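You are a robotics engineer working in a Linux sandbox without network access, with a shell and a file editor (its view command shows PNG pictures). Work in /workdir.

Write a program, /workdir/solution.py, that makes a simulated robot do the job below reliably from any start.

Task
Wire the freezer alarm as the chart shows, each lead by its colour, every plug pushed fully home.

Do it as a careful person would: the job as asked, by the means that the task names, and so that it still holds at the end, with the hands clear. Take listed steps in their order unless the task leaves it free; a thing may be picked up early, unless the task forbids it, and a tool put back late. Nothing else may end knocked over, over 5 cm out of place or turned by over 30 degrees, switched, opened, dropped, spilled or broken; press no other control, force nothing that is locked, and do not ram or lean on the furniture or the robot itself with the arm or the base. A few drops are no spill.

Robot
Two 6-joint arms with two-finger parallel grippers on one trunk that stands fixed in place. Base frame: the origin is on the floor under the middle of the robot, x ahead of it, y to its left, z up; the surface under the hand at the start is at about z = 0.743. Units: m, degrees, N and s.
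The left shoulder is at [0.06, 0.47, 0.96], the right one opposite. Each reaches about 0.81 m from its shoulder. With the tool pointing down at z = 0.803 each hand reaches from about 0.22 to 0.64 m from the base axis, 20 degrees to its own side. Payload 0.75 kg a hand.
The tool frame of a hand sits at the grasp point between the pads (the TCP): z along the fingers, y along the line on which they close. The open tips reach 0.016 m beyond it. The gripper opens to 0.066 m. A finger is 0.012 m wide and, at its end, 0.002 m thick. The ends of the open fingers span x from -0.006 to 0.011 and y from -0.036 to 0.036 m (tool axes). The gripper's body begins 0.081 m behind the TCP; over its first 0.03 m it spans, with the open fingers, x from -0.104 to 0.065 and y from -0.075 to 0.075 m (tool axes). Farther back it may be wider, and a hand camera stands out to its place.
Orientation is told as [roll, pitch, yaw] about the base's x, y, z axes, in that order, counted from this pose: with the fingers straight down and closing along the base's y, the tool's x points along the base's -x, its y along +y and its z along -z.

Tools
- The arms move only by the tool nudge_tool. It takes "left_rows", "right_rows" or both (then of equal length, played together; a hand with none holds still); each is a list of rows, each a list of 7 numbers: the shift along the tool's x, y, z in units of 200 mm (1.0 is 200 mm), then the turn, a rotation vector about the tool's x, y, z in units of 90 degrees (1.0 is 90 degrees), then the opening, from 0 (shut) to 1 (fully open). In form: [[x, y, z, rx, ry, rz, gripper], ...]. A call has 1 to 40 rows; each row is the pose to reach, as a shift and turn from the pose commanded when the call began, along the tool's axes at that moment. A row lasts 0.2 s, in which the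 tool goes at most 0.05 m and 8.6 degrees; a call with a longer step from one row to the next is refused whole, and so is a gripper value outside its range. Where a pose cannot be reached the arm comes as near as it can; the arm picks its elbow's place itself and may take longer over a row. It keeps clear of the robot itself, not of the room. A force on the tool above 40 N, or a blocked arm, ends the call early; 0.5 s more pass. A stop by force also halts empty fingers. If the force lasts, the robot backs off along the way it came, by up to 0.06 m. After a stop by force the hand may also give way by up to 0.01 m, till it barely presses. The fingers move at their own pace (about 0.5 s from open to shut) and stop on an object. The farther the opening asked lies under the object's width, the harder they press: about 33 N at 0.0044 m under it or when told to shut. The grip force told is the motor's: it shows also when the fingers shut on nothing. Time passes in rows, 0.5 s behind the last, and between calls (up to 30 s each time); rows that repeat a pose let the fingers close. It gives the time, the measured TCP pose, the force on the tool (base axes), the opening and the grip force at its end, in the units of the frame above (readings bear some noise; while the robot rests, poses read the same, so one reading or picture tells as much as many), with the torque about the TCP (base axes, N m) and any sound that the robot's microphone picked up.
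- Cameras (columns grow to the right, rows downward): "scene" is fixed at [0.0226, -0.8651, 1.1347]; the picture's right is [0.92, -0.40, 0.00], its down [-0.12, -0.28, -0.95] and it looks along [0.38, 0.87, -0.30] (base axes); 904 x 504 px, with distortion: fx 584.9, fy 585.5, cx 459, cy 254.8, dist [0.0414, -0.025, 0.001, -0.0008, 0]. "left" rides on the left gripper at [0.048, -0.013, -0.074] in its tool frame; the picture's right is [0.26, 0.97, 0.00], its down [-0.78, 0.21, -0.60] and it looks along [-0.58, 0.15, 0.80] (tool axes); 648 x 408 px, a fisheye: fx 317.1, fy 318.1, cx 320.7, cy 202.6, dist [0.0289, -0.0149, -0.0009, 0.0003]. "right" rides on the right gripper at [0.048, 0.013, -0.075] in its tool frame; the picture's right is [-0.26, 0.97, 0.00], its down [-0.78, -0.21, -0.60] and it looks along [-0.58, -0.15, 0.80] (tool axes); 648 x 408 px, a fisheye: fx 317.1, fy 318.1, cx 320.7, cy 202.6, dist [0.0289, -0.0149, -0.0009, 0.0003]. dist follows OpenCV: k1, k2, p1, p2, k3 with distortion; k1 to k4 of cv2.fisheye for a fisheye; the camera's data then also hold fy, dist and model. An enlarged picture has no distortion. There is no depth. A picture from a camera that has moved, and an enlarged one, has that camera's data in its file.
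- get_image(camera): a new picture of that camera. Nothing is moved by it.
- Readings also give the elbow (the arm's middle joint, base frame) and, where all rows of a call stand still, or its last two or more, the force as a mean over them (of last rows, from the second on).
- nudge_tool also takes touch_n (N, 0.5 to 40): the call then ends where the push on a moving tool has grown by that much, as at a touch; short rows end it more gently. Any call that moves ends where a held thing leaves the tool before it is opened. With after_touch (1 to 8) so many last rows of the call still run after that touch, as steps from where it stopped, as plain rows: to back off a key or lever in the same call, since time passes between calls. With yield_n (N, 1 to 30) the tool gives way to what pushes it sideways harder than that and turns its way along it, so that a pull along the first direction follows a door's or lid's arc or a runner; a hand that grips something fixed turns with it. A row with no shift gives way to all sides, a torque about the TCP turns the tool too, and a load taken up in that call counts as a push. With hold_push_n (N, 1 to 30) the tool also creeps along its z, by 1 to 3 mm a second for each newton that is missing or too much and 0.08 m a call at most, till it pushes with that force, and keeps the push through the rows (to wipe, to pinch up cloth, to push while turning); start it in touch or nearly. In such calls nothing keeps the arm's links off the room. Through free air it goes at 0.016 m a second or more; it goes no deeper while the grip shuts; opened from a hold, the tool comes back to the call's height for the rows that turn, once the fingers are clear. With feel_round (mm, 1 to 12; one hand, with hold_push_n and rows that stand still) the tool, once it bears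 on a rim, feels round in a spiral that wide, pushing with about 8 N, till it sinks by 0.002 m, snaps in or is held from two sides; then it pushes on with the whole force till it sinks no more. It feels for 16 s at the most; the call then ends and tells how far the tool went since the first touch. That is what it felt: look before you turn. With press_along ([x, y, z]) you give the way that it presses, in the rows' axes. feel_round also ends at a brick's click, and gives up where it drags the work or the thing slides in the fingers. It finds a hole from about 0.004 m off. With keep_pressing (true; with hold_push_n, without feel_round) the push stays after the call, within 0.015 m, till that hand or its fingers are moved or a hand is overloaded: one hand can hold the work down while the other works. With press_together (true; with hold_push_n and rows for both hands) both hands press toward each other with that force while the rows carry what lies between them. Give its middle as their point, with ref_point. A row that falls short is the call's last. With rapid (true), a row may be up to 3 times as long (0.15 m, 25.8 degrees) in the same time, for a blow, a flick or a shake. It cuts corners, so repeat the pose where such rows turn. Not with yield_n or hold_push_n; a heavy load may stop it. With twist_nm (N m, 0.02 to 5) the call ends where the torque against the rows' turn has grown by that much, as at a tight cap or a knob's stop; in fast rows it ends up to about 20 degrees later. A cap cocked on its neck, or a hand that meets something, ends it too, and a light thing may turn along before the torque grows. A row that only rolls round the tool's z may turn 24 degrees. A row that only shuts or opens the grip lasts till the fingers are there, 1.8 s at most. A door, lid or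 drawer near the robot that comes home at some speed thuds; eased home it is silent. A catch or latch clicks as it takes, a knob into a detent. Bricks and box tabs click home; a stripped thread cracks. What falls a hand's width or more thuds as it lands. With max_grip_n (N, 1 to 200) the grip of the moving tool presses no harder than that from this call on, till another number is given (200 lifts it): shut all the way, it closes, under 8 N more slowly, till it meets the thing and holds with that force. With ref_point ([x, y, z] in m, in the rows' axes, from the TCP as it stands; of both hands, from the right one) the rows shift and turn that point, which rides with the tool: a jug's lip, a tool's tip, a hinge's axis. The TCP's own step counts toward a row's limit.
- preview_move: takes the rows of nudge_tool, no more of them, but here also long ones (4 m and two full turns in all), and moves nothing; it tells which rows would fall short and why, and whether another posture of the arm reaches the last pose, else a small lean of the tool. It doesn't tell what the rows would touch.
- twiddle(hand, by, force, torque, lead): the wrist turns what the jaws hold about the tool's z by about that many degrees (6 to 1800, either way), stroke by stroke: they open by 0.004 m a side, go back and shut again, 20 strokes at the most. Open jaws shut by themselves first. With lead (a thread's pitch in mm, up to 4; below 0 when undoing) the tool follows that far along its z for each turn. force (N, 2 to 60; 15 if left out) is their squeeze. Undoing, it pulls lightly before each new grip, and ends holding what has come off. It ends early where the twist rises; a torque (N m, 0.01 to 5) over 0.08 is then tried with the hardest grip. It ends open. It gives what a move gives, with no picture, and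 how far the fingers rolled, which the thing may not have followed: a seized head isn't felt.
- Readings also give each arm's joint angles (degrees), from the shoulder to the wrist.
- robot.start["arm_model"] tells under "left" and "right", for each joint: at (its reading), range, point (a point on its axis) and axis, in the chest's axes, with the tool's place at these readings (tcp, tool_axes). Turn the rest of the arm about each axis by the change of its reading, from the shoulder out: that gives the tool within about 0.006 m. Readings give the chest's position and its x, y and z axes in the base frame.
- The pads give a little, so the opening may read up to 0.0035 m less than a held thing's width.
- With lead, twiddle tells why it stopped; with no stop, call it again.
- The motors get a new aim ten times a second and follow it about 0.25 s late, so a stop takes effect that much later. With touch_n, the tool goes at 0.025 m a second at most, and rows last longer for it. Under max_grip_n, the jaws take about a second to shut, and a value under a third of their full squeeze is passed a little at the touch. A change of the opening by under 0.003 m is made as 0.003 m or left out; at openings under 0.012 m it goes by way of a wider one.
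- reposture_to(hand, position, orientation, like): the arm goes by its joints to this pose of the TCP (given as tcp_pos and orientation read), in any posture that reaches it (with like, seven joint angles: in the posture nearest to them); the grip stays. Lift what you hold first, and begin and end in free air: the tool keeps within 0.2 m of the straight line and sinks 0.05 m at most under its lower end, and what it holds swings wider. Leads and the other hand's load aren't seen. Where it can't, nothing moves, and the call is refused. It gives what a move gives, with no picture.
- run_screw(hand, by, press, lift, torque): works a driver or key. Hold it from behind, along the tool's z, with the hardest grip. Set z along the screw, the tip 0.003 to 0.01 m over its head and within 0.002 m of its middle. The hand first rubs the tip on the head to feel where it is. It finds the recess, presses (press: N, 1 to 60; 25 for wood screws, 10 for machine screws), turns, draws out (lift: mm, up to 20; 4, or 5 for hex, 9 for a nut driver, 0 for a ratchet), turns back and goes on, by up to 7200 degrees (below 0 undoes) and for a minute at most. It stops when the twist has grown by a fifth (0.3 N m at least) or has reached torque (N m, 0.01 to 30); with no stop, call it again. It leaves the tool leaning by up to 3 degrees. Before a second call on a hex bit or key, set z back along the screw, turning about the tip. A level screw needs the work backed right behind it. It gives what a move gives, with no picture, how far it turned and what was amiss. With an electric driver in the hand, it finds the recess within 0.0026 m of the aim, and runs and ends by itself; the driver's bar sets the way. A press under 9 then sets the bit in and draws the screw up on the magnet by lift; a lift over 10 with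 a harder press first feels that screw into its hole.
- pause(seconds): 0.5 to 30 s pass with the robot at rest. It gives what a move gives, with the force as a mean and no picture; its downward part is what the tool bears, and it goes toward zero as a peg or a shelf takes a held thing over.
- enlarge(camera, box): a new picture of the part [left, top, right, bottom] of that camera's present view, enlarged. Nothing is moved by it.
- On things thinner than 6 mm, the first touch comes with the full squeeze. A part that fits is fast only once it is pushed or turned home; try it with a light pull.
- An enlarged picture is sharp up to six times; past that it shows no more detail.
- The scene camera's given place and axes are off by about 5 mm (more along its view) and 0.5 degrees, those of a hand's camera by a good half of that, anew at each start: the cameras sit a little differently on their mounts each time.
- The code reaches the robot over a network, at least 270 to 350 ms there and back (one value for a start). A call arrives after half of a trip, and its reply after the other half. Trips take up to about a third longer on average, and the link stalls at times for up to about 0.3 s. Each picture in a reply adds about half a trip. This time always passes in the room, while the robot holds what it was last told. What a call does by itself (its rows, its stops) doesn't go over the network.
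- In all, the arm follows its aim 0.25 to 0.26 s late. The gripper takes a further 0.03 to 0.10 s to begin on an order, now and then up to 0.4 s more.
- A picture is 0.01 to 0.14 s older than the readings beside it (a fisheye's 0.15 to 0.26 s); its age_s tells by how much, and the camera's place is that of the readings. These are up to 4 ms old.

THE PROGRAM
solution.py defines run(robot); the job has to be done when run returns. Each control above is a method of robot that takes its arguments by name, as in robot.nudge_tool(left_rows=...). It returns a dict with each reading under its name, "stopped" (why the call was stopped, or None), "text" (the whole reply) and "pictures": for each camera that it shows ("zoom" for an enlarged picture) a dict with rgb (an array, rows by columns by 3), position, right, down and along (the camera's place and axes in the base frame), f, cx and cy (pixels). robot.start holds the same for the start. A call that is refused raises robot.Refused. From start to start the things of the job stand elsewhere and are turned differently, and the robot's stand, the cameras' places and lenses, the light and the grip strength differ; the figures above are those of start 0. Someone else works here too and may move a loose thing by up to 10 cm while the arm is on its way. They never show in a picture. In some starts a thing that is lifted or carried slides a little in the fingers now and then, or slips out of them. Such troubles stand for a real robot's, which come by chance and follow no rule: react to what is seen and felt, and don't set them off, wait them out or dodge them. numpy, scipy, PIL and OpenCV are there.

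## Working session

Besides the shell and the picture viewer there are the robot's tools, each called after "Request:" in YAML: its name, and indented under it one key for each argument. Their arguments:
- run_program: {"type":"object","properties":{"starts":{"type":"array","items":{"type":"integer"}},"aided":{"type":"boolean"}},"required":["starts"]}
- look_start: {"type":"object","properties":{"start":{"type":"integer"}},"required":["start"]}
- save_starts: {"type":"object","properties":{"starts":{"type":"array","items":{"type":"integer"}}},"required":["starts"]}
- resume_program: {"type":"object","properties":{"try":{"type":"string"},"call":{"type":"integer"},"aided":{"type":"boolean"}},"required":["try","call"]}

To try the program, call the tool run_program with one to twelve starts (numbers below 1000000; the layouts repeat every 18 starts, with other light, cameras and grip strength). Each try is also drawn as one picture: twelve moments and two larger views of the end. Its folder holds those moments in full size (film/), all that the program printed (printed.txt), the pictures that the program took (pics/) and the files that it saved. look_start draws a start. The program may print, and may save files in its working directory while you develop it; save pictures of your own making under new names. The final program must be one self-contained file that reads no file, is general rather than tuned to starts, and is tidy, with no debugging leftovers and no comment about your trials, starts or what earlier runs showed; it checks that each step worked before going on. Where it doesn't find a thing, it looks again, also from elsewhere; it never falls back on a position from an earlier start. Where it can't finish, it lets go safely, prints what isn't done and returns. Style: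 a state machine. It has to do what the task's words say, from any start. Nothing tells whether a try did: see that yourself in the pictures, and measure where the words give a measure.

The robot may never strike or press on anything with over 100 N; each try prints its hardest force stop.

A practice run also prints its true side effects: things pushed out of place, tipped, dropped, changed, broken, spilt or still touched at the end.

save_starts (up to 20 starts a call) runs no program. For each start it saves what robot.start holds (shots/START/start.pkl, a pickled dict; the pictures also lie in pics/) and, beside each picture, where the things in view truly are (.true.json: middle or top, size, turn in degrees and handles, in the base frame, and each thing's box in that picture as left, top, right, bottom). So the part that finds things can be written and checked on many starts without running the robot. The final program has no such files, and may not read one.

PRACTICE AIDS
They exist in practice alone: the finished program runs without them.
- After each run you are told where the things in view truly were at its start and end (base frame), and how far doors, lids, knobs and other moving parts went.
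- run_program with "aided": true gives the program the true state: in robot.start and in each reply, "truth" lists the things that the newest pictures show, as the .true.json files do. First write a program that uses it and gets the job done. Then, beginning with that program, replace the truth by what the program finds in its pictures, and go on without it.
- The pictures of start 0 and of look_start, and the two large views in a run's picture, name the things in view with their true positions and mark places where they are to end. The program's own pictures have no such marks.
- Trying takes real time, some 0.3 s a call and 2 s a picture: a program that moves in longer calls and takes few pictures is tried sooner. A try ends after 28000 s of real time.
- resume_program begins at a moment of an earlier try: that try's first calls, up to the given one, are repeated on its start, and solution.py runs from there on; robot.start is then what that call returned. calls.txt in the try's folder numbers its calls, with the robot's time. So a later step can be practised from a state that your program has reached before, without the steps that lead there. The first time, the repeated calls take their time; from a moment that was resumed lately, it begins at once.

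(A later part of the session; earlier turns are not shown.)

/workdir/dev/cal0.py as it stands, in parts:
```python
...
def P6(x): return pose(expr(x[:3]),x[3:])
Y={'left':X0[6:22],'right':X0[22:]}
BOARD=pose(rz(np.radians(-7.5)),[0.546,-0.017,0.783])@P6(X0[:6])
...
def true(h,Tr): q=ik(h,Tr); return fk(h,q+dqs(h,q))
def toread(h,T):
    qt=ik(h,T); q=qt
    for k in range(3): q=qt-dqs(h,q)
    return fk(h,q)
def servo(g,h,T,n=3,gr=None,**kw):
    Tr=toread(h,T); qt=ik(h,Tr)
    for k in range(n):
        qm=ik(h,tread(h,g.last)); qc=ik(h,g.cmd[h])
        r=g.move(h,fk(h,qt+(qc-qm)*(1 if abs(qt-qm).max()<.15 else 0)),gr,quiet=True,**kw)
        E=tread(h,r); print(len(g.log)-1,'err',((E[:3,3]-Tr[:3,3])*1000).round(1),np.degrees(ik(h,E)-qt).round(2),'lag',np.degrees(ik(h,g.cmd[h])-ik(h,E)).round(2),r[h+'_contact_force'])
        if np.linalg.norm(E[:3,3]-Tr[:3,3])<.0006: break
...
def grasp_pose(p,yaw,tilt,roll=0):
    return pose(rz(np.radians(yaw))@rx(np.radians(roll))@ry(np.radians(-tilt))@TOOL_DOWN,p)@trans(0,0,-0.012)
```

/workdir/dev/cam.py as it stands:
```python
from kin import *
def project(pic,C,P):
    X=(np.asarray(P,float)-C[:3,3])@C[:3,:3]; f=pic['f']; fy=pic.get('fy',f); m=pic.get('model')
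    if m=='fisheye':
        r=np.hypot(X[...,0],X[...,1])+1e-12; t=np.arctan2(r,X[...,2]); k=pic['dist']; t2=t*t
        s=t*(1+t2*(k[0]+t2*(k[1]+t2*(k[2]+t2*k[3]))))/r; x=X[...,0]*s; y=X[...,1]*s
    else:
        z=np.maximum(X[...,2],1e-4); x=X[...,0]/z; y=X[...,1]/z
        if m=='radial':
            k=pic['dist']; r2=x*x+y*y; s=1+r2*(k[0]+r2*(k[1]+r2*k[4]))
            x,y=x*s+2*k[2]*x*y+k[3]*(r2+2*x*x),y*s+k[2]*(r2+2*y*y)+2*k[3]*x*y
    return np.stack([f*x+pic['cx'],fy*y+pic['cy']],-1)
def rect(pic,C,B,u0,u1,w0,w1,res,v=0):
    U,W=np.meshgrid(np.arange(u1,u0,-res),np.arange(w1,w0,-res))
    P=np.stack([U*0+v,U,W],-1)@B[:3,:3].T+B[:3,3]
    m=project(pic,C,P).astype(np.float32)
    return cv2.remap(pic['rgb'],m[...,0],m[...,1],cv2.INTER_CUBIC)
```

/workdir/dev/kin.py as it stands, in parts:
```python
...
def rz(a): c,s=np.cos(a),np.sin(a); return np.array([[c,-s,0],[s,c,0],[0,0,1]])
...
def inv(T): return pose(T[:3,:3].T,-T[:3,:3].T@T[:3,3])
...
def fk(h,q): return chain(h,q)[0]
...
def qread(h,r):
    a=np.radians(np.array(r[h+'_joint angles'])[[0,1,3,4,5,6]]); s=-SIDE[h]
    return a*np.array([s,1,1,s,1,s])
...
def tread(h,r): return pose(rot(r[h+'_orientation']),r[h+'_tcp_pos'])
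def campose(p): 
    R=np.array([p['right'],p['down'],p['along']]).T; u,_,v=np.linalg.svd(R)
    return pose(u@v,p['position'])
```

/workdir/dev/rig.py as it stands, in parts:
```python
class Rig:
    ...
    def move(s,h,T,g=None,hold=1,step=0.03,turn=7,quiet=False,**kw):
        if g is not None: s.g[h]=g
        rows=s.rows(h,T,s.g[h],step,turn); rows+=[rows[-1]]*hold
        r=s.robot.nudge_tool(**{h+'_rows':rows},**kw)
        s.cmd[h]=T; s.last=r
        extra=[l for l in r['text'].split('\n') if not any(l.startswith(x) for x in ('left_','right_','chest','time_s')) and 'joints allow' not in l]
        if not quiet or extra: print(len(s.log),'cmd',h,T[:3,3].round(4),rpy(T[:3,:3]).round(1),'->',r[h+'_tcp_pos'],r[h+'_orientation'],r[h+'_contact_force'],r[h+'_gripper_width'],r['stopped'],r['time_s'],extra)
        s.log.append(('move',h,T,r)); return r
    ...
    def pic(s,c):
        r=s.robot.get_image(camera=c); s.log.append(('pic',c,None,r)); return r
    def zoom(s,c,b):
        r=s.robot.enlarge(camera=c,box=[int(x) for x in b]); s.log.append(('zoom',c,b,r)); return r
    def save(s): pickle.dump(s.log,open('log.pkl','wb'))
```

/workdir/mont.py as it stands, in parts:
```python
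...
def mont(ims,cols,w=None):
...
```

```bash
cd /workdir; cat dev/font.py | cut -c1-220; cat dev/m8.py; cat sheet.py; cat mont.py; cat dev/plot.py
```

```text
GLYPHS = {
    "A": (105.0, "101,0 80,0 72,26 33,26 25,0 4,0 40,100 65,100 | 52,85 38,41 67,41"),
    "B": (105.0, "91,10 80,3 71,1 10,0 10,100 67,99 80,96 86,91 92,82 91,67 84,57 74,53 87,49 97,38 98,24 96,16 | 71,67 71,76 66,82 57,84 31,84 31,60 60,60 66,62 | 77,34 72,41 63,44 31,44 31,16 69,17 76,24"),
    "C": (105.0, "67,-1 49,-1 29,5 19,12 9,29 6,50 9,72 19,88 34,98 56,101 76,98 91,89 100,74 81,69 76,77 70,82 62,85 51,85 37,79 30,69 27,56 28,40 32,27 40,19 52,15 68,17 77,23 83,34 101,27 94,15 87,8 80,4"),
    "D": (105.0, "85,87 95,72 99,51 96,32 88,17 79,8 64,2 10,0 10,100 61,99 75,94 | 63,80 50,84 31,84 31,16 53,16 61,19 67,23 74,32 78,46 77,61 72,72"),
    "E": (96.9, "10,0 10,100 88,100 88,84 31,84 31,59 84,59 84,43 31,43 31,16 91,16 91,0"),
    "F": (88.8, "83,100 83,84 31,84 31,53 82,53 82,37 31,37 31,0 10,0 10,100"),
    "H": (105.0, "95,0 74,0 74,43 31,43 31,0 10,0 10,100 31,100 31,60 74,60 74,100 95,100"),
    "I": (40.4, "10,0 10,100 31,100 31,0"),
    "K": (105.0, "104,0 79,0 43,46 31,36 31,0 10,0 10,100 31,100 31,55 76,100 100,100 57,58"),
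    "L": (88.8, "84,0 10,0 10,100 31,100 31,16 84,16"),
    "M": (121.1, "111,0 93,0 93,82 68,0 53,0 27,82 28,0 10,0 10,100 38,100 61,25 83,100 111,100"),
    "N": (105.0, "95,0 71,0 27,77 28,0 10,0 10,100 34,100 78,22 77,100 95,100"),
    "P": (96.9, "82,92 90,82 92,73 91,59 86,49 78,41 66,36 31,35 31,0 10,0 10,100 60,100 75,96 | 69,77 58,83 31,84 31,51 56,51 65,54 70,63"),
    "R": (105.0, "102,0 78,0 55,38 31,38 31,0 10,0 10,100 71,99 80,97 90,90 97,75 96,60 87,48 75,42 | 74,77 63,83 31,84 31,54 61,54 70,57 75,65"),
    "T": (88.8, "87,100 87,84 55,84 55,0 34,0 34,84 2,84 2,100"),
    "W": (137.2, "111,0 86,0 69,79 50,0 25,0 0,100 21,100 39,20 57,100 81,100 98,20 116,100 137,100"),
    "Y": (96.9, "59,0 38,0 38,41 2,100 24,100 48,58 73,100 95,100 59,41"),
    "Z": (88.8, "85,0 4,0 4,15 58,84 10,84 10,100 82,100 82,85 28,16 85,16"),
    "r": (56.6, "10,0 10,77 29,77 29,60 35,72 39,76 46,78 54,77 54,61 46,62 39,60 32,51 30,41 30,0"),
    "o": (88.8, "83,38 81,22 73,9 60,1 44,-1 28,1 16,9 8,22 6,38 8,55 16,68 28,76 44,78 61,76 73,68 81,55 | 52,63 39,64 35,62 29,53 27,38 28,27 33,17 39,13 49,13 54,15 60,24 62,38 61,50 58,58"),
    "s": (80.8, "69,7 55,0 35,-1 19,2 9,10 5,19 23,22 28,14 41,12 51,13 56,19 56,24 52,27 22,35 11,44 9,51 8,59 10,65 17,72 27,77 45,78 57,76 68,69 73,58 55,56 51,63 41,65 30,63 26,57 28,53 31,51 59,43 70,36 74,30 75,22 
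    "t": (48.4, "30,-1 22,0 16,4 13,10 11,63 2,63 2,77 12,77 19,95 31,95 31,77 46,77 46,63 31,63 32,19 36,13 47,13 47,1"),
    "e": (80.8, "42,-1 26,1 15,9 8,21 6,39 8,56 15,68 27,76 42,78 56,75 67,67 74,54 76,35 27,35 30,20 38,13 49,13 53,16 56,21 75,19 67,8 56,1 | 27,47 57,47 52,61 48,64 42,66 35,64 31,61"),
    "l": (40.4, "10,0 10,105 30,105 30,0"),
    " ": (40.4, ""),
}
import numpy as np, cv2
KERNING={'AT':-10.8,'RY':-5.4,' A':-8.0}
def word_outlines(text):
    x=0; out=[]
    for i,c in enumerate(text):
        adv,s=GLYPHS[c]
        if s: out.append([np.array([p.split(',') for p in part.split()],float)+[x,0] for part in s.split('|')])
        x+=adv+KERNING.get(text[i:i+2],0)
    return out,x
from model0 import *
from scipy.optimize import least_squares
np.set_printoptions(precision=2,suppress=True,linewidth=200)
L=pickle.load(open('../runs/003_start0/log.pkl','rb')); D=pickle.load(open('d3.pkl','rb'))
M={h:inv(fk(h,qread(h,{h+'_joint angles':L[0][1]['arm_model'][h]['at']})))@campose(L[0][1]['pictures'][h]) for h in SIDE}
W=[d for d in D if d['n']>200 and (d['i']<65 or d['i']%20==7)]
def P6(x): return pose(expr(x[:3]),x[3:])
for d in W: d['q']=ik(d['h'],d['Cr']@inv(M[d['h']])); a=d['C'][:3,2]; d['ref']=pose(np.eye(3),[0,0,-d['C'][0,3]/a[0]])
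B0=pose(rz(np.radians(-7.5)),[0.546,-0.017,0.783])
sig=np.r_[1e-4,1e-4,.01,.01,.01,.0005,np.tile(np.r_[[.03]*6,[.005]*3,[.003]*3,[SAG:=.1]*4],2)]
def true(h,q,y):
    J=jac(h,q); dq=y[:6].copy(); dq[1:5]-=y[12:16]*J[2,1:5]
    return fk(h,q+dq)
def f(x):
    out=[]
    for d in W:
        h=d['h']; y=x[6:22] if h=='left' else x[22:]
        A=true(h,d['q'],y)@M[h]@P6(y[6:12])@d['ref']; Bc=B0@P6(x[:6])@d['C']@d['ref']
        out.append(np.r_[(Bc[:3,3]-A[:3,3])*1000,np.degrees(rv(Bc[:3,:3]@A[:3,:3].T))*2]*2)
    return np.r_[np.ravel(out),x/sig]
s=least_squares(f,np.zeros(len(sig)),loss='soft_l1',x_scale=sig); r=s.fun[:-len(sig)].reshape(-1,6)/2; r[:,3:]/=2; x=s.x
print(np.degrees(x[:3]),x[3:6]*1000)
for y in (x[6:22],x[22:]): print(np.degrees(y[:6]),np.degrees(y[6:9]),y[9:12]*1000,np.degrees(y[12:]))
for d,e in zip(W,r): print(d['i'],d['h'],e,np.degrees(d['q']))
np.set_printoptions(precision=5); print(repr(x))
import sys,glob,cv2
from mont import mont
d=sorted(glob.glob(f'/workdir/runs/{sys.argv[1]}*'))[0]; a,b=int(sys.argv[2]),int(sys.argv[3]); ims=[]
for f in sorted(glob.glob(d+'/pics/*.png'),key=lambda f:int(f.split('/')[-1].split('_')[0])):
    n=int(f.split('/')[-1].split('_')[0])
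    if a<=n<=b:
        im=cv2.imread(f); cv2.putText(im,str(n),(5,30),0,1,(0,255,255),2); ims.append(im)
cv2.imwrite('/workdir/tmp/a.png',mont(ims,int(sys.argv[4]),int(sys.argv[5])))
import sys,cv2,numpy as np
def mont(ims,cols,w=None):
    ims=[cv2.imread(i) if isinstance(i,str) else i for i in ims]
    if w: ims=[cv2.resize(i,(w,int(round(i.shape[0]*w/i.shape[1]))),interpolation=cv2.INTER_AREA if w<i.shape[1] else cv2.INTER_CUBIC) for i in ims]
    W=max(i.shape[1] for i in ims); rows=[]
    for k in range(0,len(ims),cols):
        H=max(i.shape[0] for i in ims[k:k+cols])
        r=np.zeros((H,W*cols,3),np.uint8)
        for j,i in enumerate(ims[k:k+cols]): r[:i.shape[0],j*W:j*W+i.shape[1]]=i
        rows.append(r)
    return np.vstack(rows)
if __name__=='__main__':
    cv2.imwrite(sys.argv[1],mont(sys.argv[4:],int(sys.argv[2]),int(sys.argv[3]) or None))
import numpy as np,cv2
COL=[(0,0,220),(0,160,0),(220,0,0),(0,170,220),(200,0,200),(180,180,0),(0,0,0)]
def plot(ys,title='',W=900,H=200,x=None):
    im=np.full((H,W,3),255,np.uint8); a=np.concatenate([np.ravel(y) for y in ys]); lo,hi=a.min(),a.max()+1e-9
    st=10**np.floor(np.log10((hi-lo)/2)); st*=(1 if (hi-lo)/st<7 else 2)
    Y=lambda v:(H-8-(v-lo)/(hi-lo)*(H-16))
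    for v in np.arange(np.ceil(lo/st)*st,hi,st): cv2.line(im,(0,int(Y(v))),(W,int(Y(v))),(225,225,225)); cv2.putText(im,f'{v:.3g}',(0,int(Y(v))),0,.4,(0,0,0))
    for k,y in enumerate(ys):
        xx=np.arange(len(y))/(len(y)-1) if x is None else (x-x.min())/np.ptp(x)
        p=np.c_[35+xx*(W-45),Y(np.array(y))].astype(np.int32); cv2.polylines(im,[p],False,COL[k%7],1,cv2.LINE_AA)
        for c in p: cv2.circle(im,tuple(map(int,c)),1,COL[k%7])
    cv2.putText(im,title,(W//2,12),0,.5,(0,0,0)); im[-1]=0; return im
```

```bash
cd /workdir; cat runs/004_start0/printed.txt | cut -c1-250; cat runs/004_start0/calls.txt | cut -c1-150; python3 sheet.py 004 0 40 4 480; ls runs/004_start0 runs/004_start0/pics
```

```text
1 cmd right [ 0.4451 -0.432   0.8594] [  2.  -28.6 -97.7] -> [0.4423, -0.4296, 0.8606] [1.6, -27.9, -97.4] [-5.2, -0.9, 1.5] 0.0299 None 3.9 []
3 err [1.4 4.1 2.7] [ 0.14 -0.44 -0.28  0.95 -0.07 -0.42] lag [-0.14  0.44  0.28 -0.95  0.07  0.42] [1.2, -0.5, 1.9]
4 err [0.4 1.8 0.7] [ 0.18 -0.18  0.07  0.05 -0.21 -0.03] lag [-0.32  0.63  0.2  -1.    0.27  0.45] [1.8, 1.3, 2.6]
5 err [-1.4  0.1 -1.3] [ 0.08  0.18  0.07  0.05  0.12 -0.06] lag [-0.4   0.44  0.14 -1.05  0.16  0.51] [-2.1, -1.0, 1.9]
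8 err [0.2 0.5 5.6] [ 0.15 -0.82  0.14 -0.02  0.54  1.25] lag [-0.54  1.26 -0.01 -1.03 -0.38 -0.75] [-12.6, -1.5, 16.8]
9 err [1.5 0.6 4.9] [ 0.08 -0.72  0.05 -0.09  0.23  1.42] lag [-0.62  1.97 -0.05 -0.94 -0.61 -2.17] [-17.0, -2.3, 25.5]
10 err [2.4 0.8 5.1] [ 0.07 -0.65 -0.15 -0.08  0.31  1.27] lag [-0.69  2.63  0.09 -0.86 -0.92 -3.43] [-19.5, -2.3, 31.5]
14 cmd right [ 0.4423 -0.4388  0.7479] [ -0.5 -29.6 -94.4] -> [0.4475, -0.4313, 0.7657] [3.4, -28.6, -99.5] [-19.9, -2.6, 30.9] 0.0108 None 17.3 []
18 err [ -6.3  -4.2 -25.9] [-0.54  3.81 -0.2   0.22 -1.17 -3.8 ] lag [-0.2  -1.19  0.25 -0.87  0.29  0.28] [3.1, 1.3, -5.3]
[{'name': 'green lead', 'centre': [0.351, -0.156, 0.746], 'corners': [[0.336, -0.385, 0.749], [0.367, 0.074, 0.749], [0.367, 0.074, 0.749], [0.336, -0.385, 0.749]], 'top_z': 0.75}, {'name': 'green plug', 'centre': [0.368, 0.098, 0.749], 'size': [0.01
21 err [ 0.4  1.3 -4.4] [ 0.08  0.94 -0.7   1.19  0.16 -0.86] lag [-0.08 -0.94  0.7  -1.19 -0.16  0.86] [4.9, 2.7, -5.3]
22 err [-0.8 -0.  -0.5] [ 0.11 -0.    0.34 -1.5  -0.19  1.66] lag [-0.18 -0.93  0.36  0.31  0.03 -0.8 ] [4.8, 2.6, -4.5]
[{'name': 'green lead', 'centre': [0.35, -0.156, 0.746], 'corners': [[0.336, -0.385, 0.749], [0.367, 0.074, 0.749], [0.367, 0.074, 0.749], [0.336, -0.385, 0.749]], 'top_z': 0.75}, {'name': 'green plug', 'centre': [0.368, 0.098, 0.749], 'size': [0.013
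26 err [-2.2  1.1  2. ] [ 0.27 -0.53  0.48 -0.28 -0.09  0.73] lag [-0.27  0.53 -0.48  0.28  0.09 -0.73] [-4.3, -2.3, 1.9]
27 err [ 0.2  0.7 -0.5] [ 0.06  0.13 -0.09 -0.1  -0.04  0.23] lag [-0.33  0.41 -0.39  0.38  0.13 -0.96] [-5.0, -3.2, 1.8]
28 err [-0.2  0.6 -0.7] [ 0.07  0.15 -0.19  0.66  0.14 -0.57] lag [-0.4   0.26 -0.2  -0.28 -0.01 -0.39] [-3.7, -3.5, 1.3]
[{'name': 'green lead', 'centre': [0.35, -0.156, 0.746], 'corners': [[0.336, -0.385, 0.749], [0.367, 0.074, 0.749], [0.367, 0.074, 0.749], [0.336, -0.385, 0.749]], 'top_z': 0.75}, {'name': 'green plug', 'centre': [0.368, 0.098, 0.749], 'size': [0.013
1 3.9 s nudge_tool
2 4.2 s get_image
3 6.0 s nudge_tool
4 7.3 s nudge_tool
5 8.5 s nudge_tool
6 8.8 s get_image
7 9.3 s enlarge
8 11.3 s nudge_tool
9 12.6 s nudge_tool
10 13.8 s nudge_tool
11 14.1 s get_image
12 14.6 s enlarge
13 15.1 s enlarge
14 17.3 s nudge_tool
15 17.6 s get_image
16 18.1 s enlarge
17 18.6 s enlarge
18 20.6 s nudge_tool
19 20.9 s get_image
20 21.4 s enlarge
21 25.2 s nudge_tool
22 26.4 s nudge_tool
23 26.8 s get_image
24 27.2 s enlarge
25 27.7 s enlarge
26 29.3 s nudge_tool
27 30.6 s nudge_tool
28 31.8 s nudge_tool
29 32.2 s get_image
30 32.6 s enlarge
31 33.1 s enlarge
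runs/004_start0:
calls.txt
film
film.png
log.pkl
pics
printed.txt
solution.py

runs/004_start0/pics:
000_left.json
000_left.png
000_right.json
000_right.png
000_scene.json
000_scene.png
002_right.json
002_right.png
007_right.json
007_right.png
008_zoom.json
008_zoom.png
013_right.json
013_right.png
014_zoom.json
014_zoom.png
015_zoom.json
015_zoom.png
018_right.json
018_right.png
019_zoom.json
019_zoom.png
020_zoom.json
020_zoom.png
022_right.json
022_right.png
023_zoom.json
023_zoom.png
027_right.json
027_right.png
028_zoom.json
028_zoom.png
029_zoom.json
029_zoom.png
034_right.json
034_right.png
035_zoom.json
035_zoom.png
036_zoom.json
036_zoom.png
```

View /workdir/tmp/a.png

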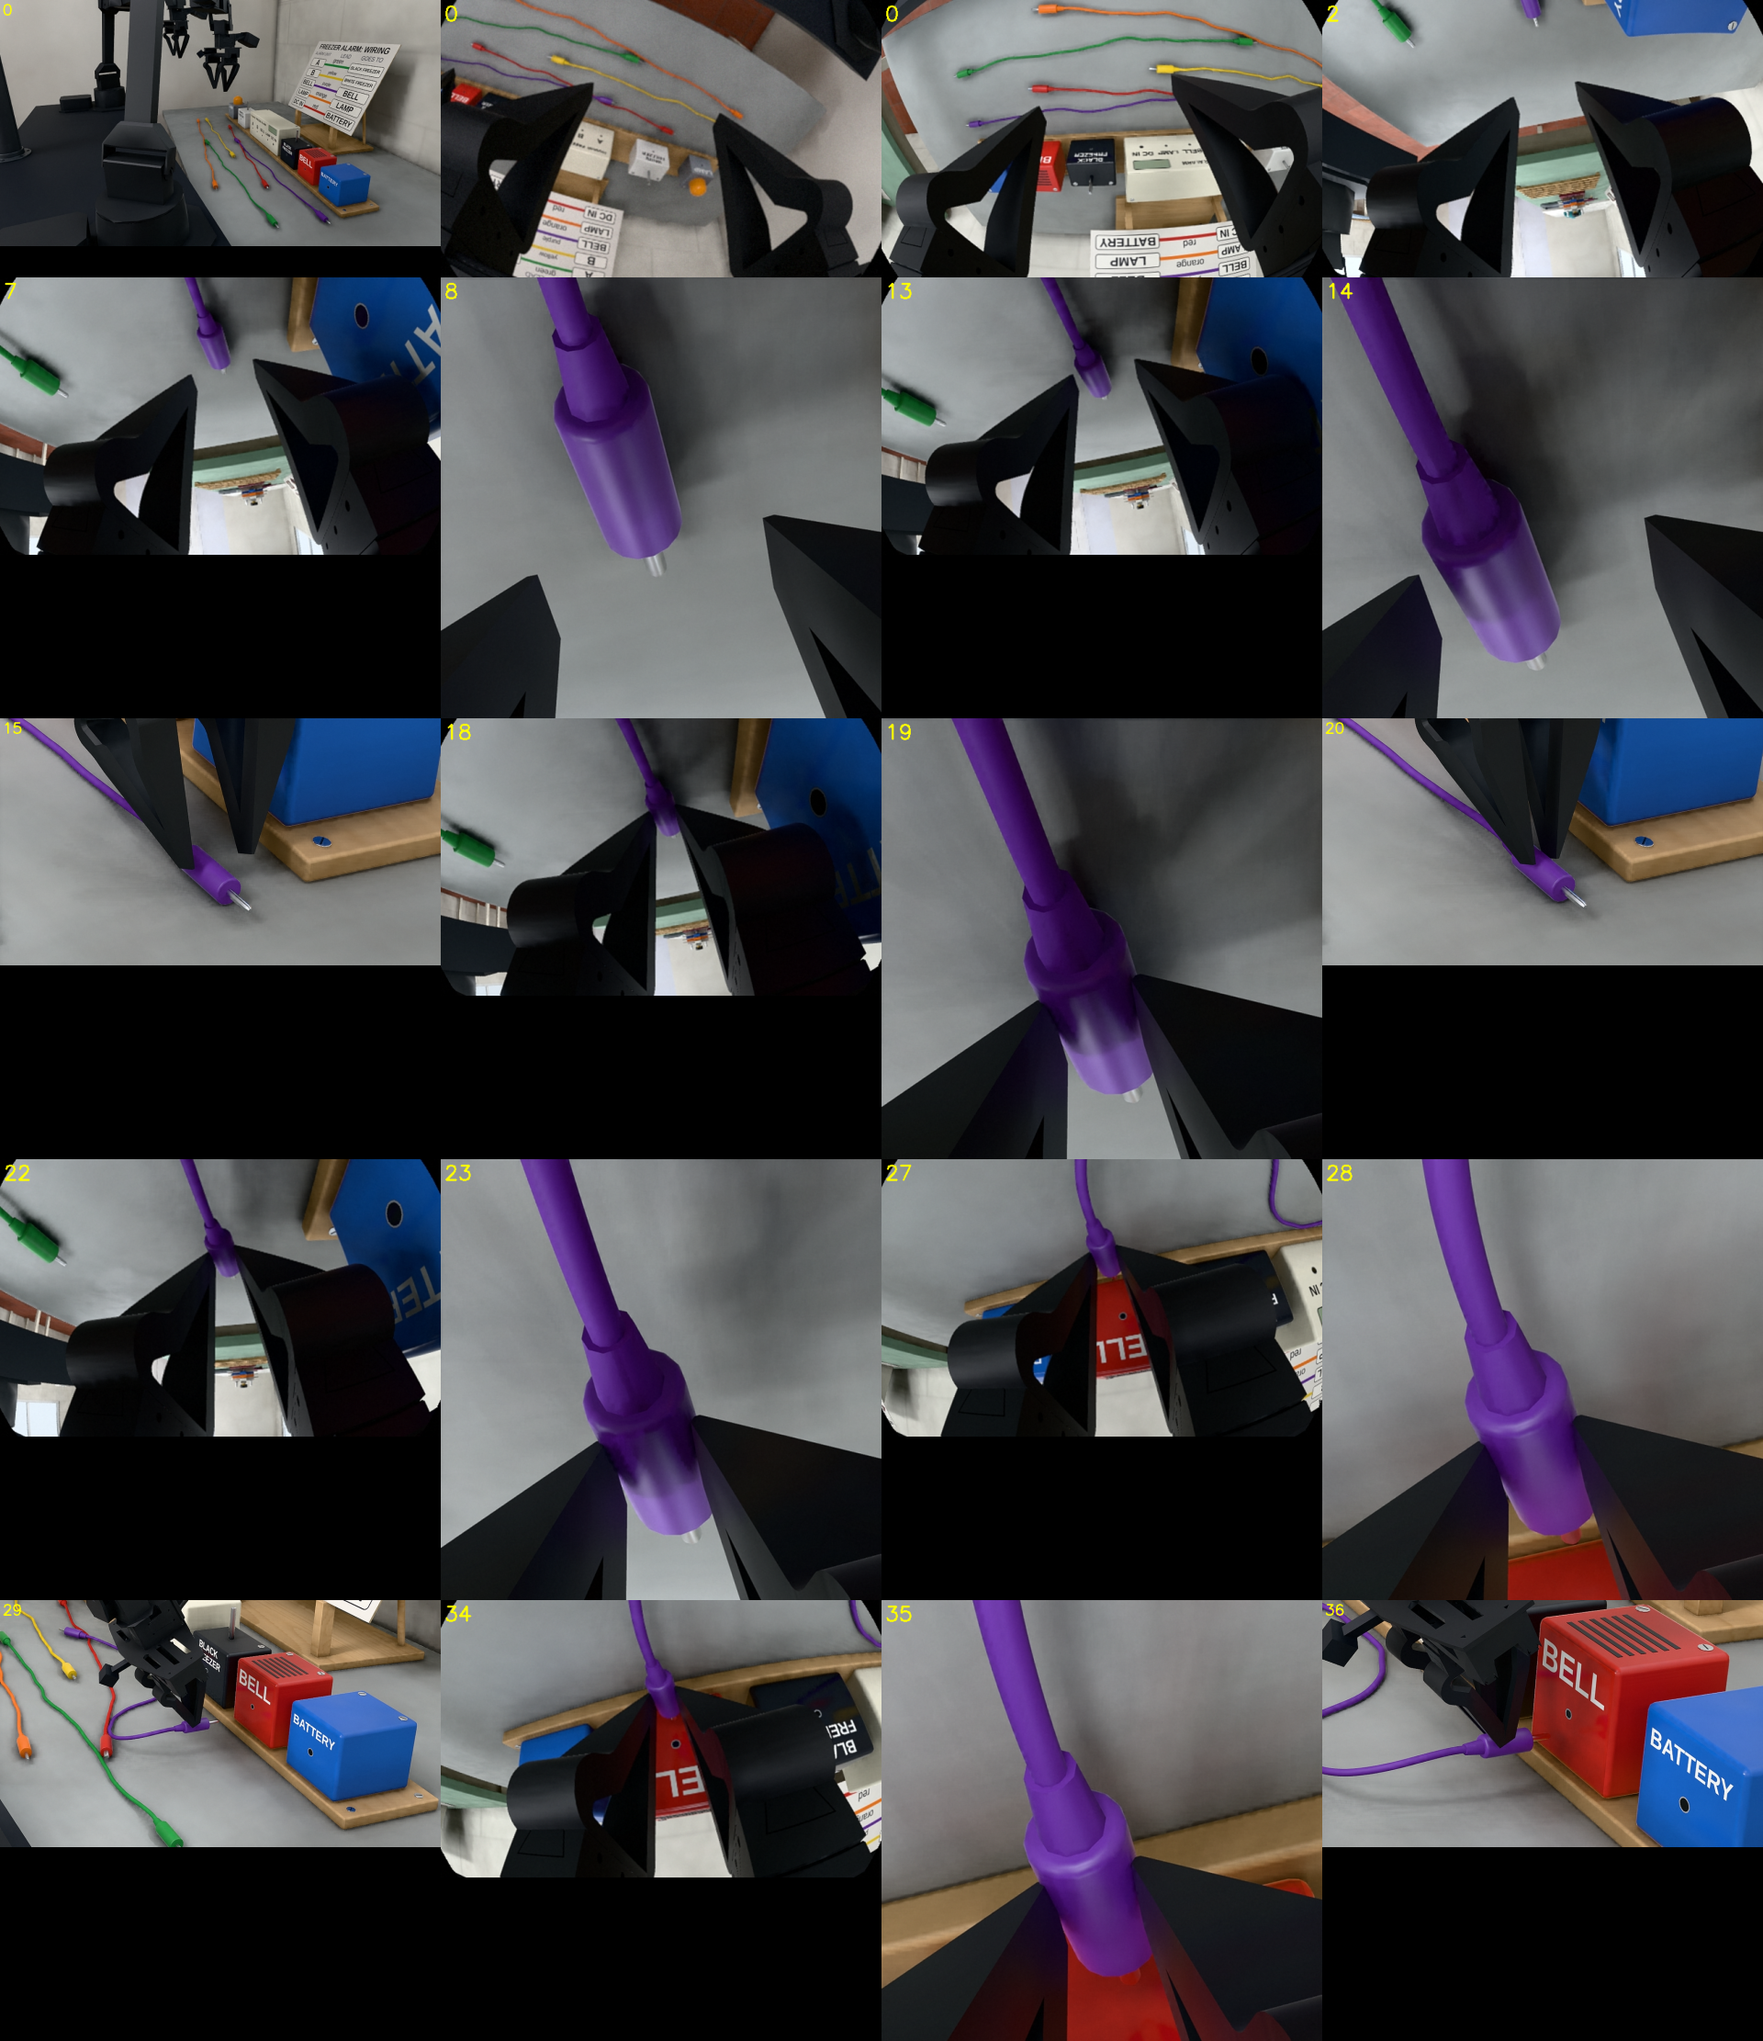

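View /workdir/start0/pics/000_scene.png

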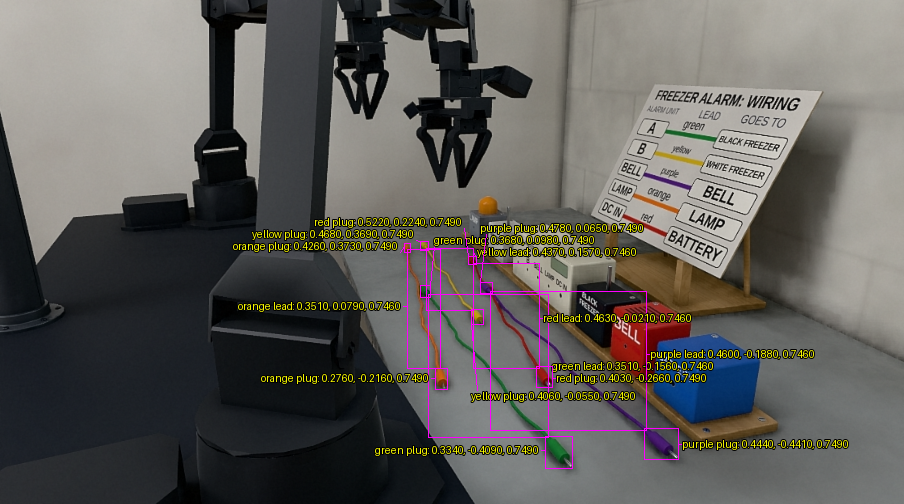

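```bash
cd /workdir/dev; cat > p1.py <<'E'
from cam import *
import sys; sys.path.insert(0,'..'); from mont import mont
L=pickle.load(open('../runs/002_start0/log.pkl','rb'))
ims=[]
for e in L[-2:]:
    p=e[3]['pictures']['zoom']; print(e[:3],{k:v for k,v in p.items() if k!='rgb'}); ims.append(p['rgb'][...,::-1])
    print([t for t in e[3].get('truth',[]) if 'plug' in t['name']])
cv2.imwrite('../tmp/a.png',mont(ims,2))
print([t for t in L[0][1]['truth'] if 'plug' in t['name']])
E
python3 p1.py | cut -c1-1500
```

```text
('zoom', 'scene', [520, 420, 600, 480]) {'position': array([ 0.0226, -0.8651,  1.1347]), 'right': array([ 0.917 , -0.3989,  0.    ]), 'down': array([-0.1199, -0.2756, -0.9538]), 'along': array([ 0.3805,  0.8746, -0.3005]), 'f': 4987.9, 'cx': -405.1, 'cy': -1399.1, 'age_s': 0.094}
[{'name': 'green plug', 'centre': [0.368, 0.098, 0.749], 'size': [0.013, 0.013, 0.052], 'yaw': -4.0, 'tilt': 90, 'foot_top_z': [0.742, 0.757]}, {'name': 'green plug', 'centre': [0.334, -0.409, 0.749], 'size': [0.013, 0.013, 0.052], 'yaw': 176.0, 'tilt': 90, 'foot_top_z': [0.742, 0.757]}, {'name': 'yellow plug', 'centre': [0.468, 0.369, 0.749], 'size': [0.013, 0.013, 0.052], 'yaw': -8.0, 'tilt': 90, 'foot_top_z': [0.743, 0.756]}, {'name': 'yellow plug', 'centre': [0.406, -0.055, 0.749], 'size': [0.013, 0.013, 0.052], 'yaw': 172.0, 'tilt': 90, 'foot_top_z': [0.743, 0.756]}, {'name': 'purple plug', 'centre': [0.478, 0.065, 0.749], 'size': [0.013, 0.013, 0.052], 'yaw': -4.0, 'tilt': 90, 'foot_top_z': [0.742, 0.757]}, {'name': 'purple plug', 'centre': [0.444, -0.441, 0.749], 'size': [0.013, 0.013, 0.052], 'yaw': 176.0, 'tilt': 90, 'foot_top_z': [0.742, 0.757]}, {'name': 'orange plug', 'centre': [0.426, 0.373, 0.749], 'size': [0.013, 0.013, 0.052], 'yaw': -14.0, 'tilt': 90, 'foot_top_z':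 [0.743, 0.756]}, {'name': 'orange plug', 'centre': [0.276, -0.216, 0.749], 'size': [0.013, 0.013, 0.052], 'yaw': 166.0, 'tilt': 90, 'foot_top_z': [0.743, 0.756]}, {'name': 'red plug', 'centre': [0.522, 0.224, 0.749], 'size': [0.013, 0.013, 0.048], 'yaw': -14.0, 'tilt': 90, 'foot_top_z': [0.743, 0.756]}, {'name': 'red plug', 'centre': [0.403, -0.266, 0.749], 'size': [0.013, 0.013, 0.048], 'yaw': 166.0, 'tilt': 90, 'foot_top_z': [0.743, 0.756]}]
('zoom', 'scene', [500, 345, 580, 405]) {'position': array([ 0.0226, -0.8651,  1.1347]), 'right': array([ 0.917 , -0.3989,  0.    ]), 'down': array([-0.1199, -0.2756, -0.9538]), 'along': array([ 0.3805,  0.8746, -0.3005]), 'f': 4961.1, 'cx': -233.6, 'cy': -761.8, 'age_s': 0.109}
[{'name': 'green plug', 'centre': [0.368, 0.098, 0.749], 'size': [0.013, 0.013, 0.052], 'yaw': -4.0, 'tilt': 90, 'foot_top_z': [0.742, 0.757]}, {'name': 'green plug', 'centre': [0.334, -0.409, 0.749], 'size': [0.013, 0.013, 0.052], 'yaw': 176.0, 'tilt': 90, 'foot_top_z': [0.742, 0.757]}, {'name': 'yellow plug', 'centre': [0.468, 0.369, 0.749], 'size': [0.013, 0.013, 0.052], 'yaw': -8.0, 'tilt': 90, 'foot_top_z': [0.743, 0.756]}, {'name': 'yellow plug', 'centre': [0.406, -0.055, 0.749], 'size': [0.013, 0.013, 0.052], 'yaw': 172.0, 'tilt': 90, 'foot_top_z': [0.743, 0.756]}, {'name': 'purple plug', 'centre': [0.478, 0.065, 0.749], 'size': [0.013, 0.013, 0.052], 'yaw': -4.0, 'tilt': 90, 'foot_top_z': [0.742, 0.757]}, {'name': 'purple plug', 'centre': [0.444, -0.441, 0.749], 'size': [0.013, 0.013, 0.052], 'yaw': 176.0, 'tilt': 90, 'foot_top_z': [0.742, 0.757]}, {'name': 'orange plug', 'centre': [0.426, 0.373, 0.749], 'size': [0.013, 0.013, 0.052], 'yaw': -14.0, 'tilt': 90, 'foot_top_z': [0.743, 0.756]}, {'name': 'orange plug', 'centre': [0.276, -0.216, 0.749],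 'size': [0.013, 0.013, 0.052], 'yaw': 166.0, 'tilt': 90, 'foot_top_z': [0.743, 0.756]}, {'name': 'red plug', 'centre': [0.522, 0.224, 0.749], 'size': [0.013, 0.013, 0.048], 'yaw': -14.0, 'tilt': 90, 'foot_top_z': [0.743, 0.756]}, {'name': 'red plug', 'centre': [0.403, -0.266, 0.749], 'size': [0.013, 0.013, 0.048], 'yaw': 166.0, 'tilt': 90, 'foot_top_z': [0.743, 0.756]}]Traceback (most recent call last):
  File "/workdir/dev/p1.py", line 9, in <module>
    print([t for t in L[0][1]['truth'] if 'plug' in t['name']])
                      ~~~~~~~^^^^^^^^^
TypeError: string indices must be integers, not 'str'
```

View /workdir/tmp/a.png

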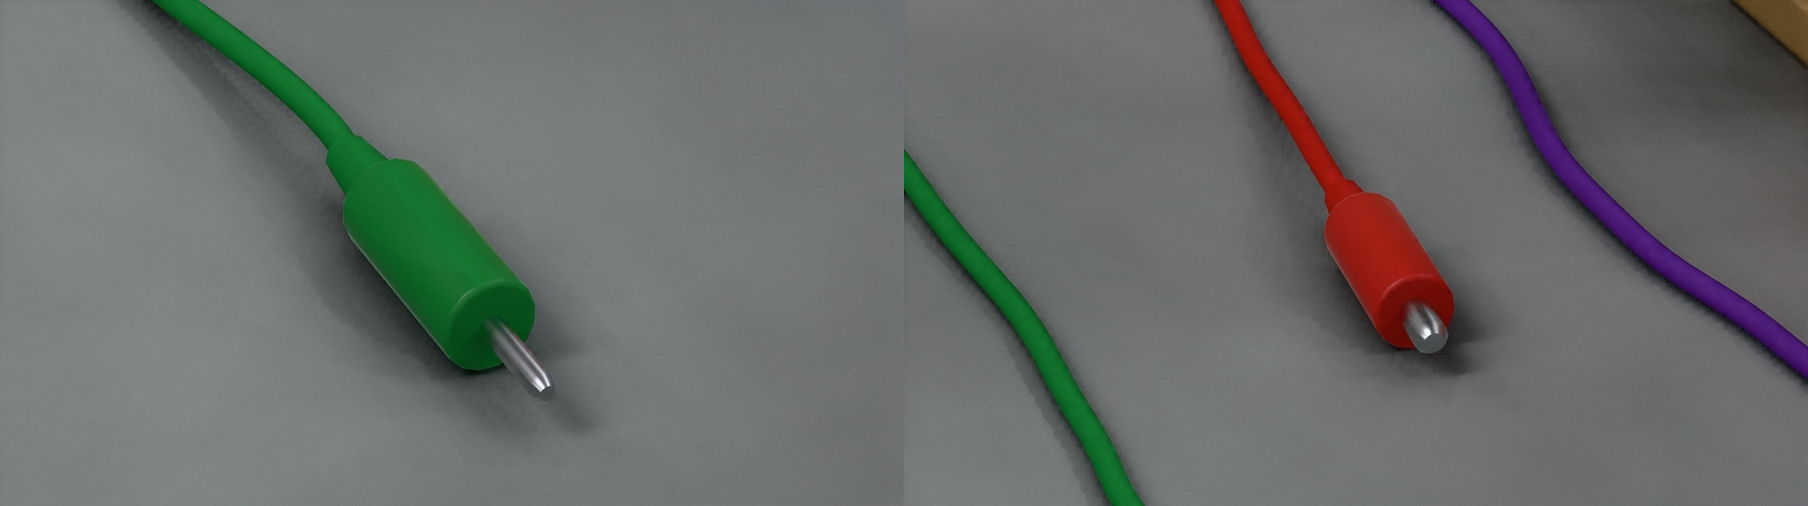

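```bash
cd /workdir/dev; cat > e6.py <<'E'
def zoom_at(g,h,P,half):
    y=Y[h]; M=inv(fk(h,qread(h,{h+'_joint angles':g.robot.start['arm_model'][h]['at']})))@campose(g.robot.start['pictures'][h])
    C=true(h,tread(h,g.last))@M@P6(y[6:12]); u,v=project(g.robot.start['pictures'][h],C,P); print('zoom',u,v)
    u=np.clip(u,half,648-half); v=np.clip(v,half,408-half)
    return g.zoom(h,[u-half,v-half,u+half,v+half])
def run(robot):
    g=Rig(robot); h='right'
    for c,yaw in (([0.403,-0.266,0.7495],-14),([0.334,-0.409,0.7495],-4)):
        c=np.array(c); d=rz(np.radians(yaw))@[0.012,0,0]
        g.move(h,toread(h,grasp_pose(c+d+[0,0,.08],yaw,0)),1.0)
        servo(g,h,grasp_pose(c+d+[0,0,.02],yaw,0),2); zoom_at(g,h,c,85)
        g.move(h,toread(h,grasp_pose(c+d+[0,0,.08],yaw,0)),1.0); zoom_at(g,h,c,55)
    yaw=176+90-360
    g.move(h,toread(h,grasp_pose(c+[0,0,.06],yaw,30)),0.45)
    servo(g,h,grasp_pose(c+[0,0,.02],yaw,30)); g.zoom(h,[250,40,410,200])
    servo(g,h,grasp_pose(c+[0,0,.001],yaw,30),step=.006); g.zoom(h,[250,40,410,200]); g.zoom('scene',[480,390,630,490])
    g.move(h,g.cmd[h],0.0,hold=4); g.zoom(h,[250,40,410,200]); g.zoom('scene',[480,390,630,490])
    servo(g,h,grasp_pose(c+[0,0,.055],yaw,30),1,step=.01); g.zoom(h,[250,40,410,200])
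    by=np.degrees(np.arctan2(BOARD[1,0],BOARD[0,0]))
    servo(g,h,grasp_pose((BOARD@[-.1,-.18,0,1])[:3],by,30),2)
    servo(g,h,grasp_pose((BOARD@[-.04,-.18,0,1])[:3],by,30),3); g.pic(h); g.zoom(h,[250,60,450,260]);g.zoom('scene',[510,270,660,370])
    print(repr(g.cmd[h]))
    g.save()
E
(cat kin.py; tail -n +2 cam.py; cat rig.py cal0.py e6.py) > ../solution.py
```

```text
(no output)
```

Request:
run_program:
  starts: [0]

```text
start 0: the program ran to its end; ended at 44 s after 34 calls; force stops 0; side effects: fa green lead b is still touched; picture: runs/007_start0/film.png
truly, at the start (base frame, m): green lead middle [0.351, -0.156, 0.746]; green plug middle [0.368, 0.098, 0.749], turned -4.0 degrees; green plug middle [0.334, -0.409, 0.749], turned 176.0 degrees; yellow lead middle [0.437, 0.157, 0.746]; yellow plug middle [0.468, 0.369, 0.749], turned -8.0 degrees; yellow plug middle [0.406, -0.055, 0.749], turned 172.0 degrees; purple lead middle [0.46, -0.188, 0.746]; purple plug middle [0.478, 0.065, 0.749], turned -4.0 degrees; purple plug middle [0.444, -0.441, 0.749], turned 176.0 degrees; orange lead middle [0.351, 0.079, 0.746]; orange plug middle [0.426, 0.373, 0.749], turned -14.0 degrees; orange plug middle [0.276, -0.216, 0.749], turned 166.0 degrees; red lead middle [0.463, -0.021, 0.746]; red plug middle [0.522, 0.224, 0.749], turned -14.0 degrees; red plug middle [0.403, -0.266, 0.749], turned 166.0 degrees
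truly, at the end (base frame, m): green lead middle [0.355, -0.051, 0.753]; green plug middle [0.392, 0.175, 0.749], turned -14.0 degrees; green plug middle [0.483, -0.192, 0.783], turned -97.0 degrees; yellow lead middle [0.437, 0.157, 0.746]; yellow plug middle [0.468, 0.369, 0.749], turned -8.0 degrees; yellow plug middle [0.406, -0.055, 0.749], turned 172.0 degrees; purple lead middle [0.46, -0.188, 0.746]; purple plug middle [0.478, 0.065, 0.749], turned -4.0 degrees; purple plug middle [0.444, -0.441, 0.749], turned 176.0 degrees; orange lead middle [0.344, 0.081, 0.746]; orange plug middle [0.426, 0.373, 0.749], turned -14.0 degrees; orange plug middle [0.274, -0.213, 0.749], turned -180.0 degrees; red lead middle [0.463, -0.021, 0.746]; red plug middle [0.522, 0.224, 0.749], turned -14.0 degrees; red plug middle [0.403, -0.266, 0.749], turned 166.0 degrees; wiring chart middle [0.819, -0.045, 0.924], turned -98.0 degrees

zoom 326.9257412381012 81.40859931805277
7 cmd right [ 0.3488 -0.407   0.843 ] [ 1.2 -0.9 -7.6] -> [0.349, -0.403, 0.8403] [1.5, -0.4, -7.6] [5.7, 1.7, -1.9] 0.066 None 10.0 []
8 err [2.9 4.8 2.9] [ 0.3  -0.37 -0.33  1.41  0.   -1.06] lag [-0.3   0.37  0.33 -1.41 -0.    1.06] [1.5, 0.8, 2.3]
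9 err [0.6 0.7 0.3] [ 0.19 -0.02 -0.08 -0.23 -0.    0.63] lag [-0.49  0.39  0.41 -1.18  0.    0.43] [0.8, 0.4, 2.2]
zoom 316.6834591848739 107.40262166314395
11 cmd right [ 0.3488 -0.407   0.843 ] [ 1.2 -0.9 -7.6] -> [0.345, -0.4057, 0.8383] [1.5, 0.0, -7.8] [0.5, 0.1, -6.0] 0.066 None 14.8 []
zoom 319.01571645694617 82.5509229876278
13 cmd right [ 0.334  -0.3998  0.8193] [  1.8 -28.6 -97.9] -> [0.3341, -0.398, 0.8207] [1.7, -27.6, -97.4] [-4.3, -3.1, 1.0] 0.0299 None 19.2 []
14 err [-1.  -0.2  1. ] [ 0.06  0.08 -0.28  0.35  0.82  0.11] lag [ 0.05  0.57  0.06 -0.94 -0.27  0.85] [-4.0, -3.1, 3.0]
15 err [ 2.7  2.  -0.9] [ 0.05  0.24 -0.38 -0.14 -0.34  0.54] lag [-0.01  0.33  0.45 -0.81  0.07  0.3 ] [-0.6, 0.8, 1.2]
16 err [ 1.6  1.3 -1.4] [ 0.06  0.25 -0.17 -0.2  -0.43  0.23] lag [-0.07  0.07  0.61 -0.6   0.5   0.07] [2.1, 1.6, -0.4]
18 err [-1.1 -0.6  2.6] [ 0.08 -0.48  0.19  0.12  0.49 -0.33] lag [-0.14  0.55  0.42 -0.72  0.01  0.41] [0.0, 0.6, 2.8]
19 err [-2.1 -0.9  0. ] [ 0.11 -0.02  0.24  0.02  0.22  0.04] lag [-0.25  0.57  0.18 -0.74 -0.21  0.36] [-2.6, -1.2, 4.0]
20 err [-1.4 -0.3 -1.1] [ 0.07  0.16  0.14  0.03 -0.06 -0.05] lag [-0.32  0.41  0.04 -0.77 -0.16  0.41] [-3.5, -1.9, 2.9]
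23 cmd right [ 0.3333 -0.4033  0.7578] [  1.6 -29.2 -97.8] -> [0.3333, -0.3996, 0.7596] [1.6, -28.7, -97.8] [-4.3, -2.6, 3.3] 0.0115 None 30.7 []
26 err [-2.2  0.2 -4.5] [ 0.05  0.77  0.08  0.29 -0.35  0.24] lag [-0.05 -0.77 -0.08 -0.29  0.35 -0.24] [1.6, 0.8, -5.0]
28 err [ 0.  -0.4  3. ] [-0.05 -0.5   0.13  0.35  0.12 -0.03] lag [ 0.05  0.5  -0.13 -0.35 -0.12  0.03] [-3.6, -3.9, 2.4]
29 err [0.6 0.4 0.4] [-0.03  0.07 -0.29  0.46  0.22 -0.22] lag [ 0.09  0.43  0.16 -0.81 -0.35  0.25] [-3.0, -4.3, 2.9]
30 err [-0.8 -0.3  2.5] [-0.01 -0.46  0.22  0.44  0.07 -0.27] lag [ 0.01  0.46 -0.22 -0.44 -0.07  0.27] [-3.8, -3.8, 2.8]
31 err [-0.2 -0.2 -0. ] [-0.03 -0.03  0.03  0.17 -0.01  0.03] lag [ 0.04  0.49 -0.25 -0.62 -0.06  0.24] [-4.5, -4.1, 3.4]
array([[-0.85372662,  0.16432594,  0.49411319,  0.47288303],
       [ 0.1649647 ,  0.98537566, -0.04267852, -0.19056284],
       [-0.4939003 ,  0.04507544, -0.86834941,  0.79185312],
       [ 0.        ,  0.        ,  0.        ,  1.        ]])
```

```bash
cd /workdir; python3 sheet.py 007 1 60 4 480
```

```text
(no output)
```

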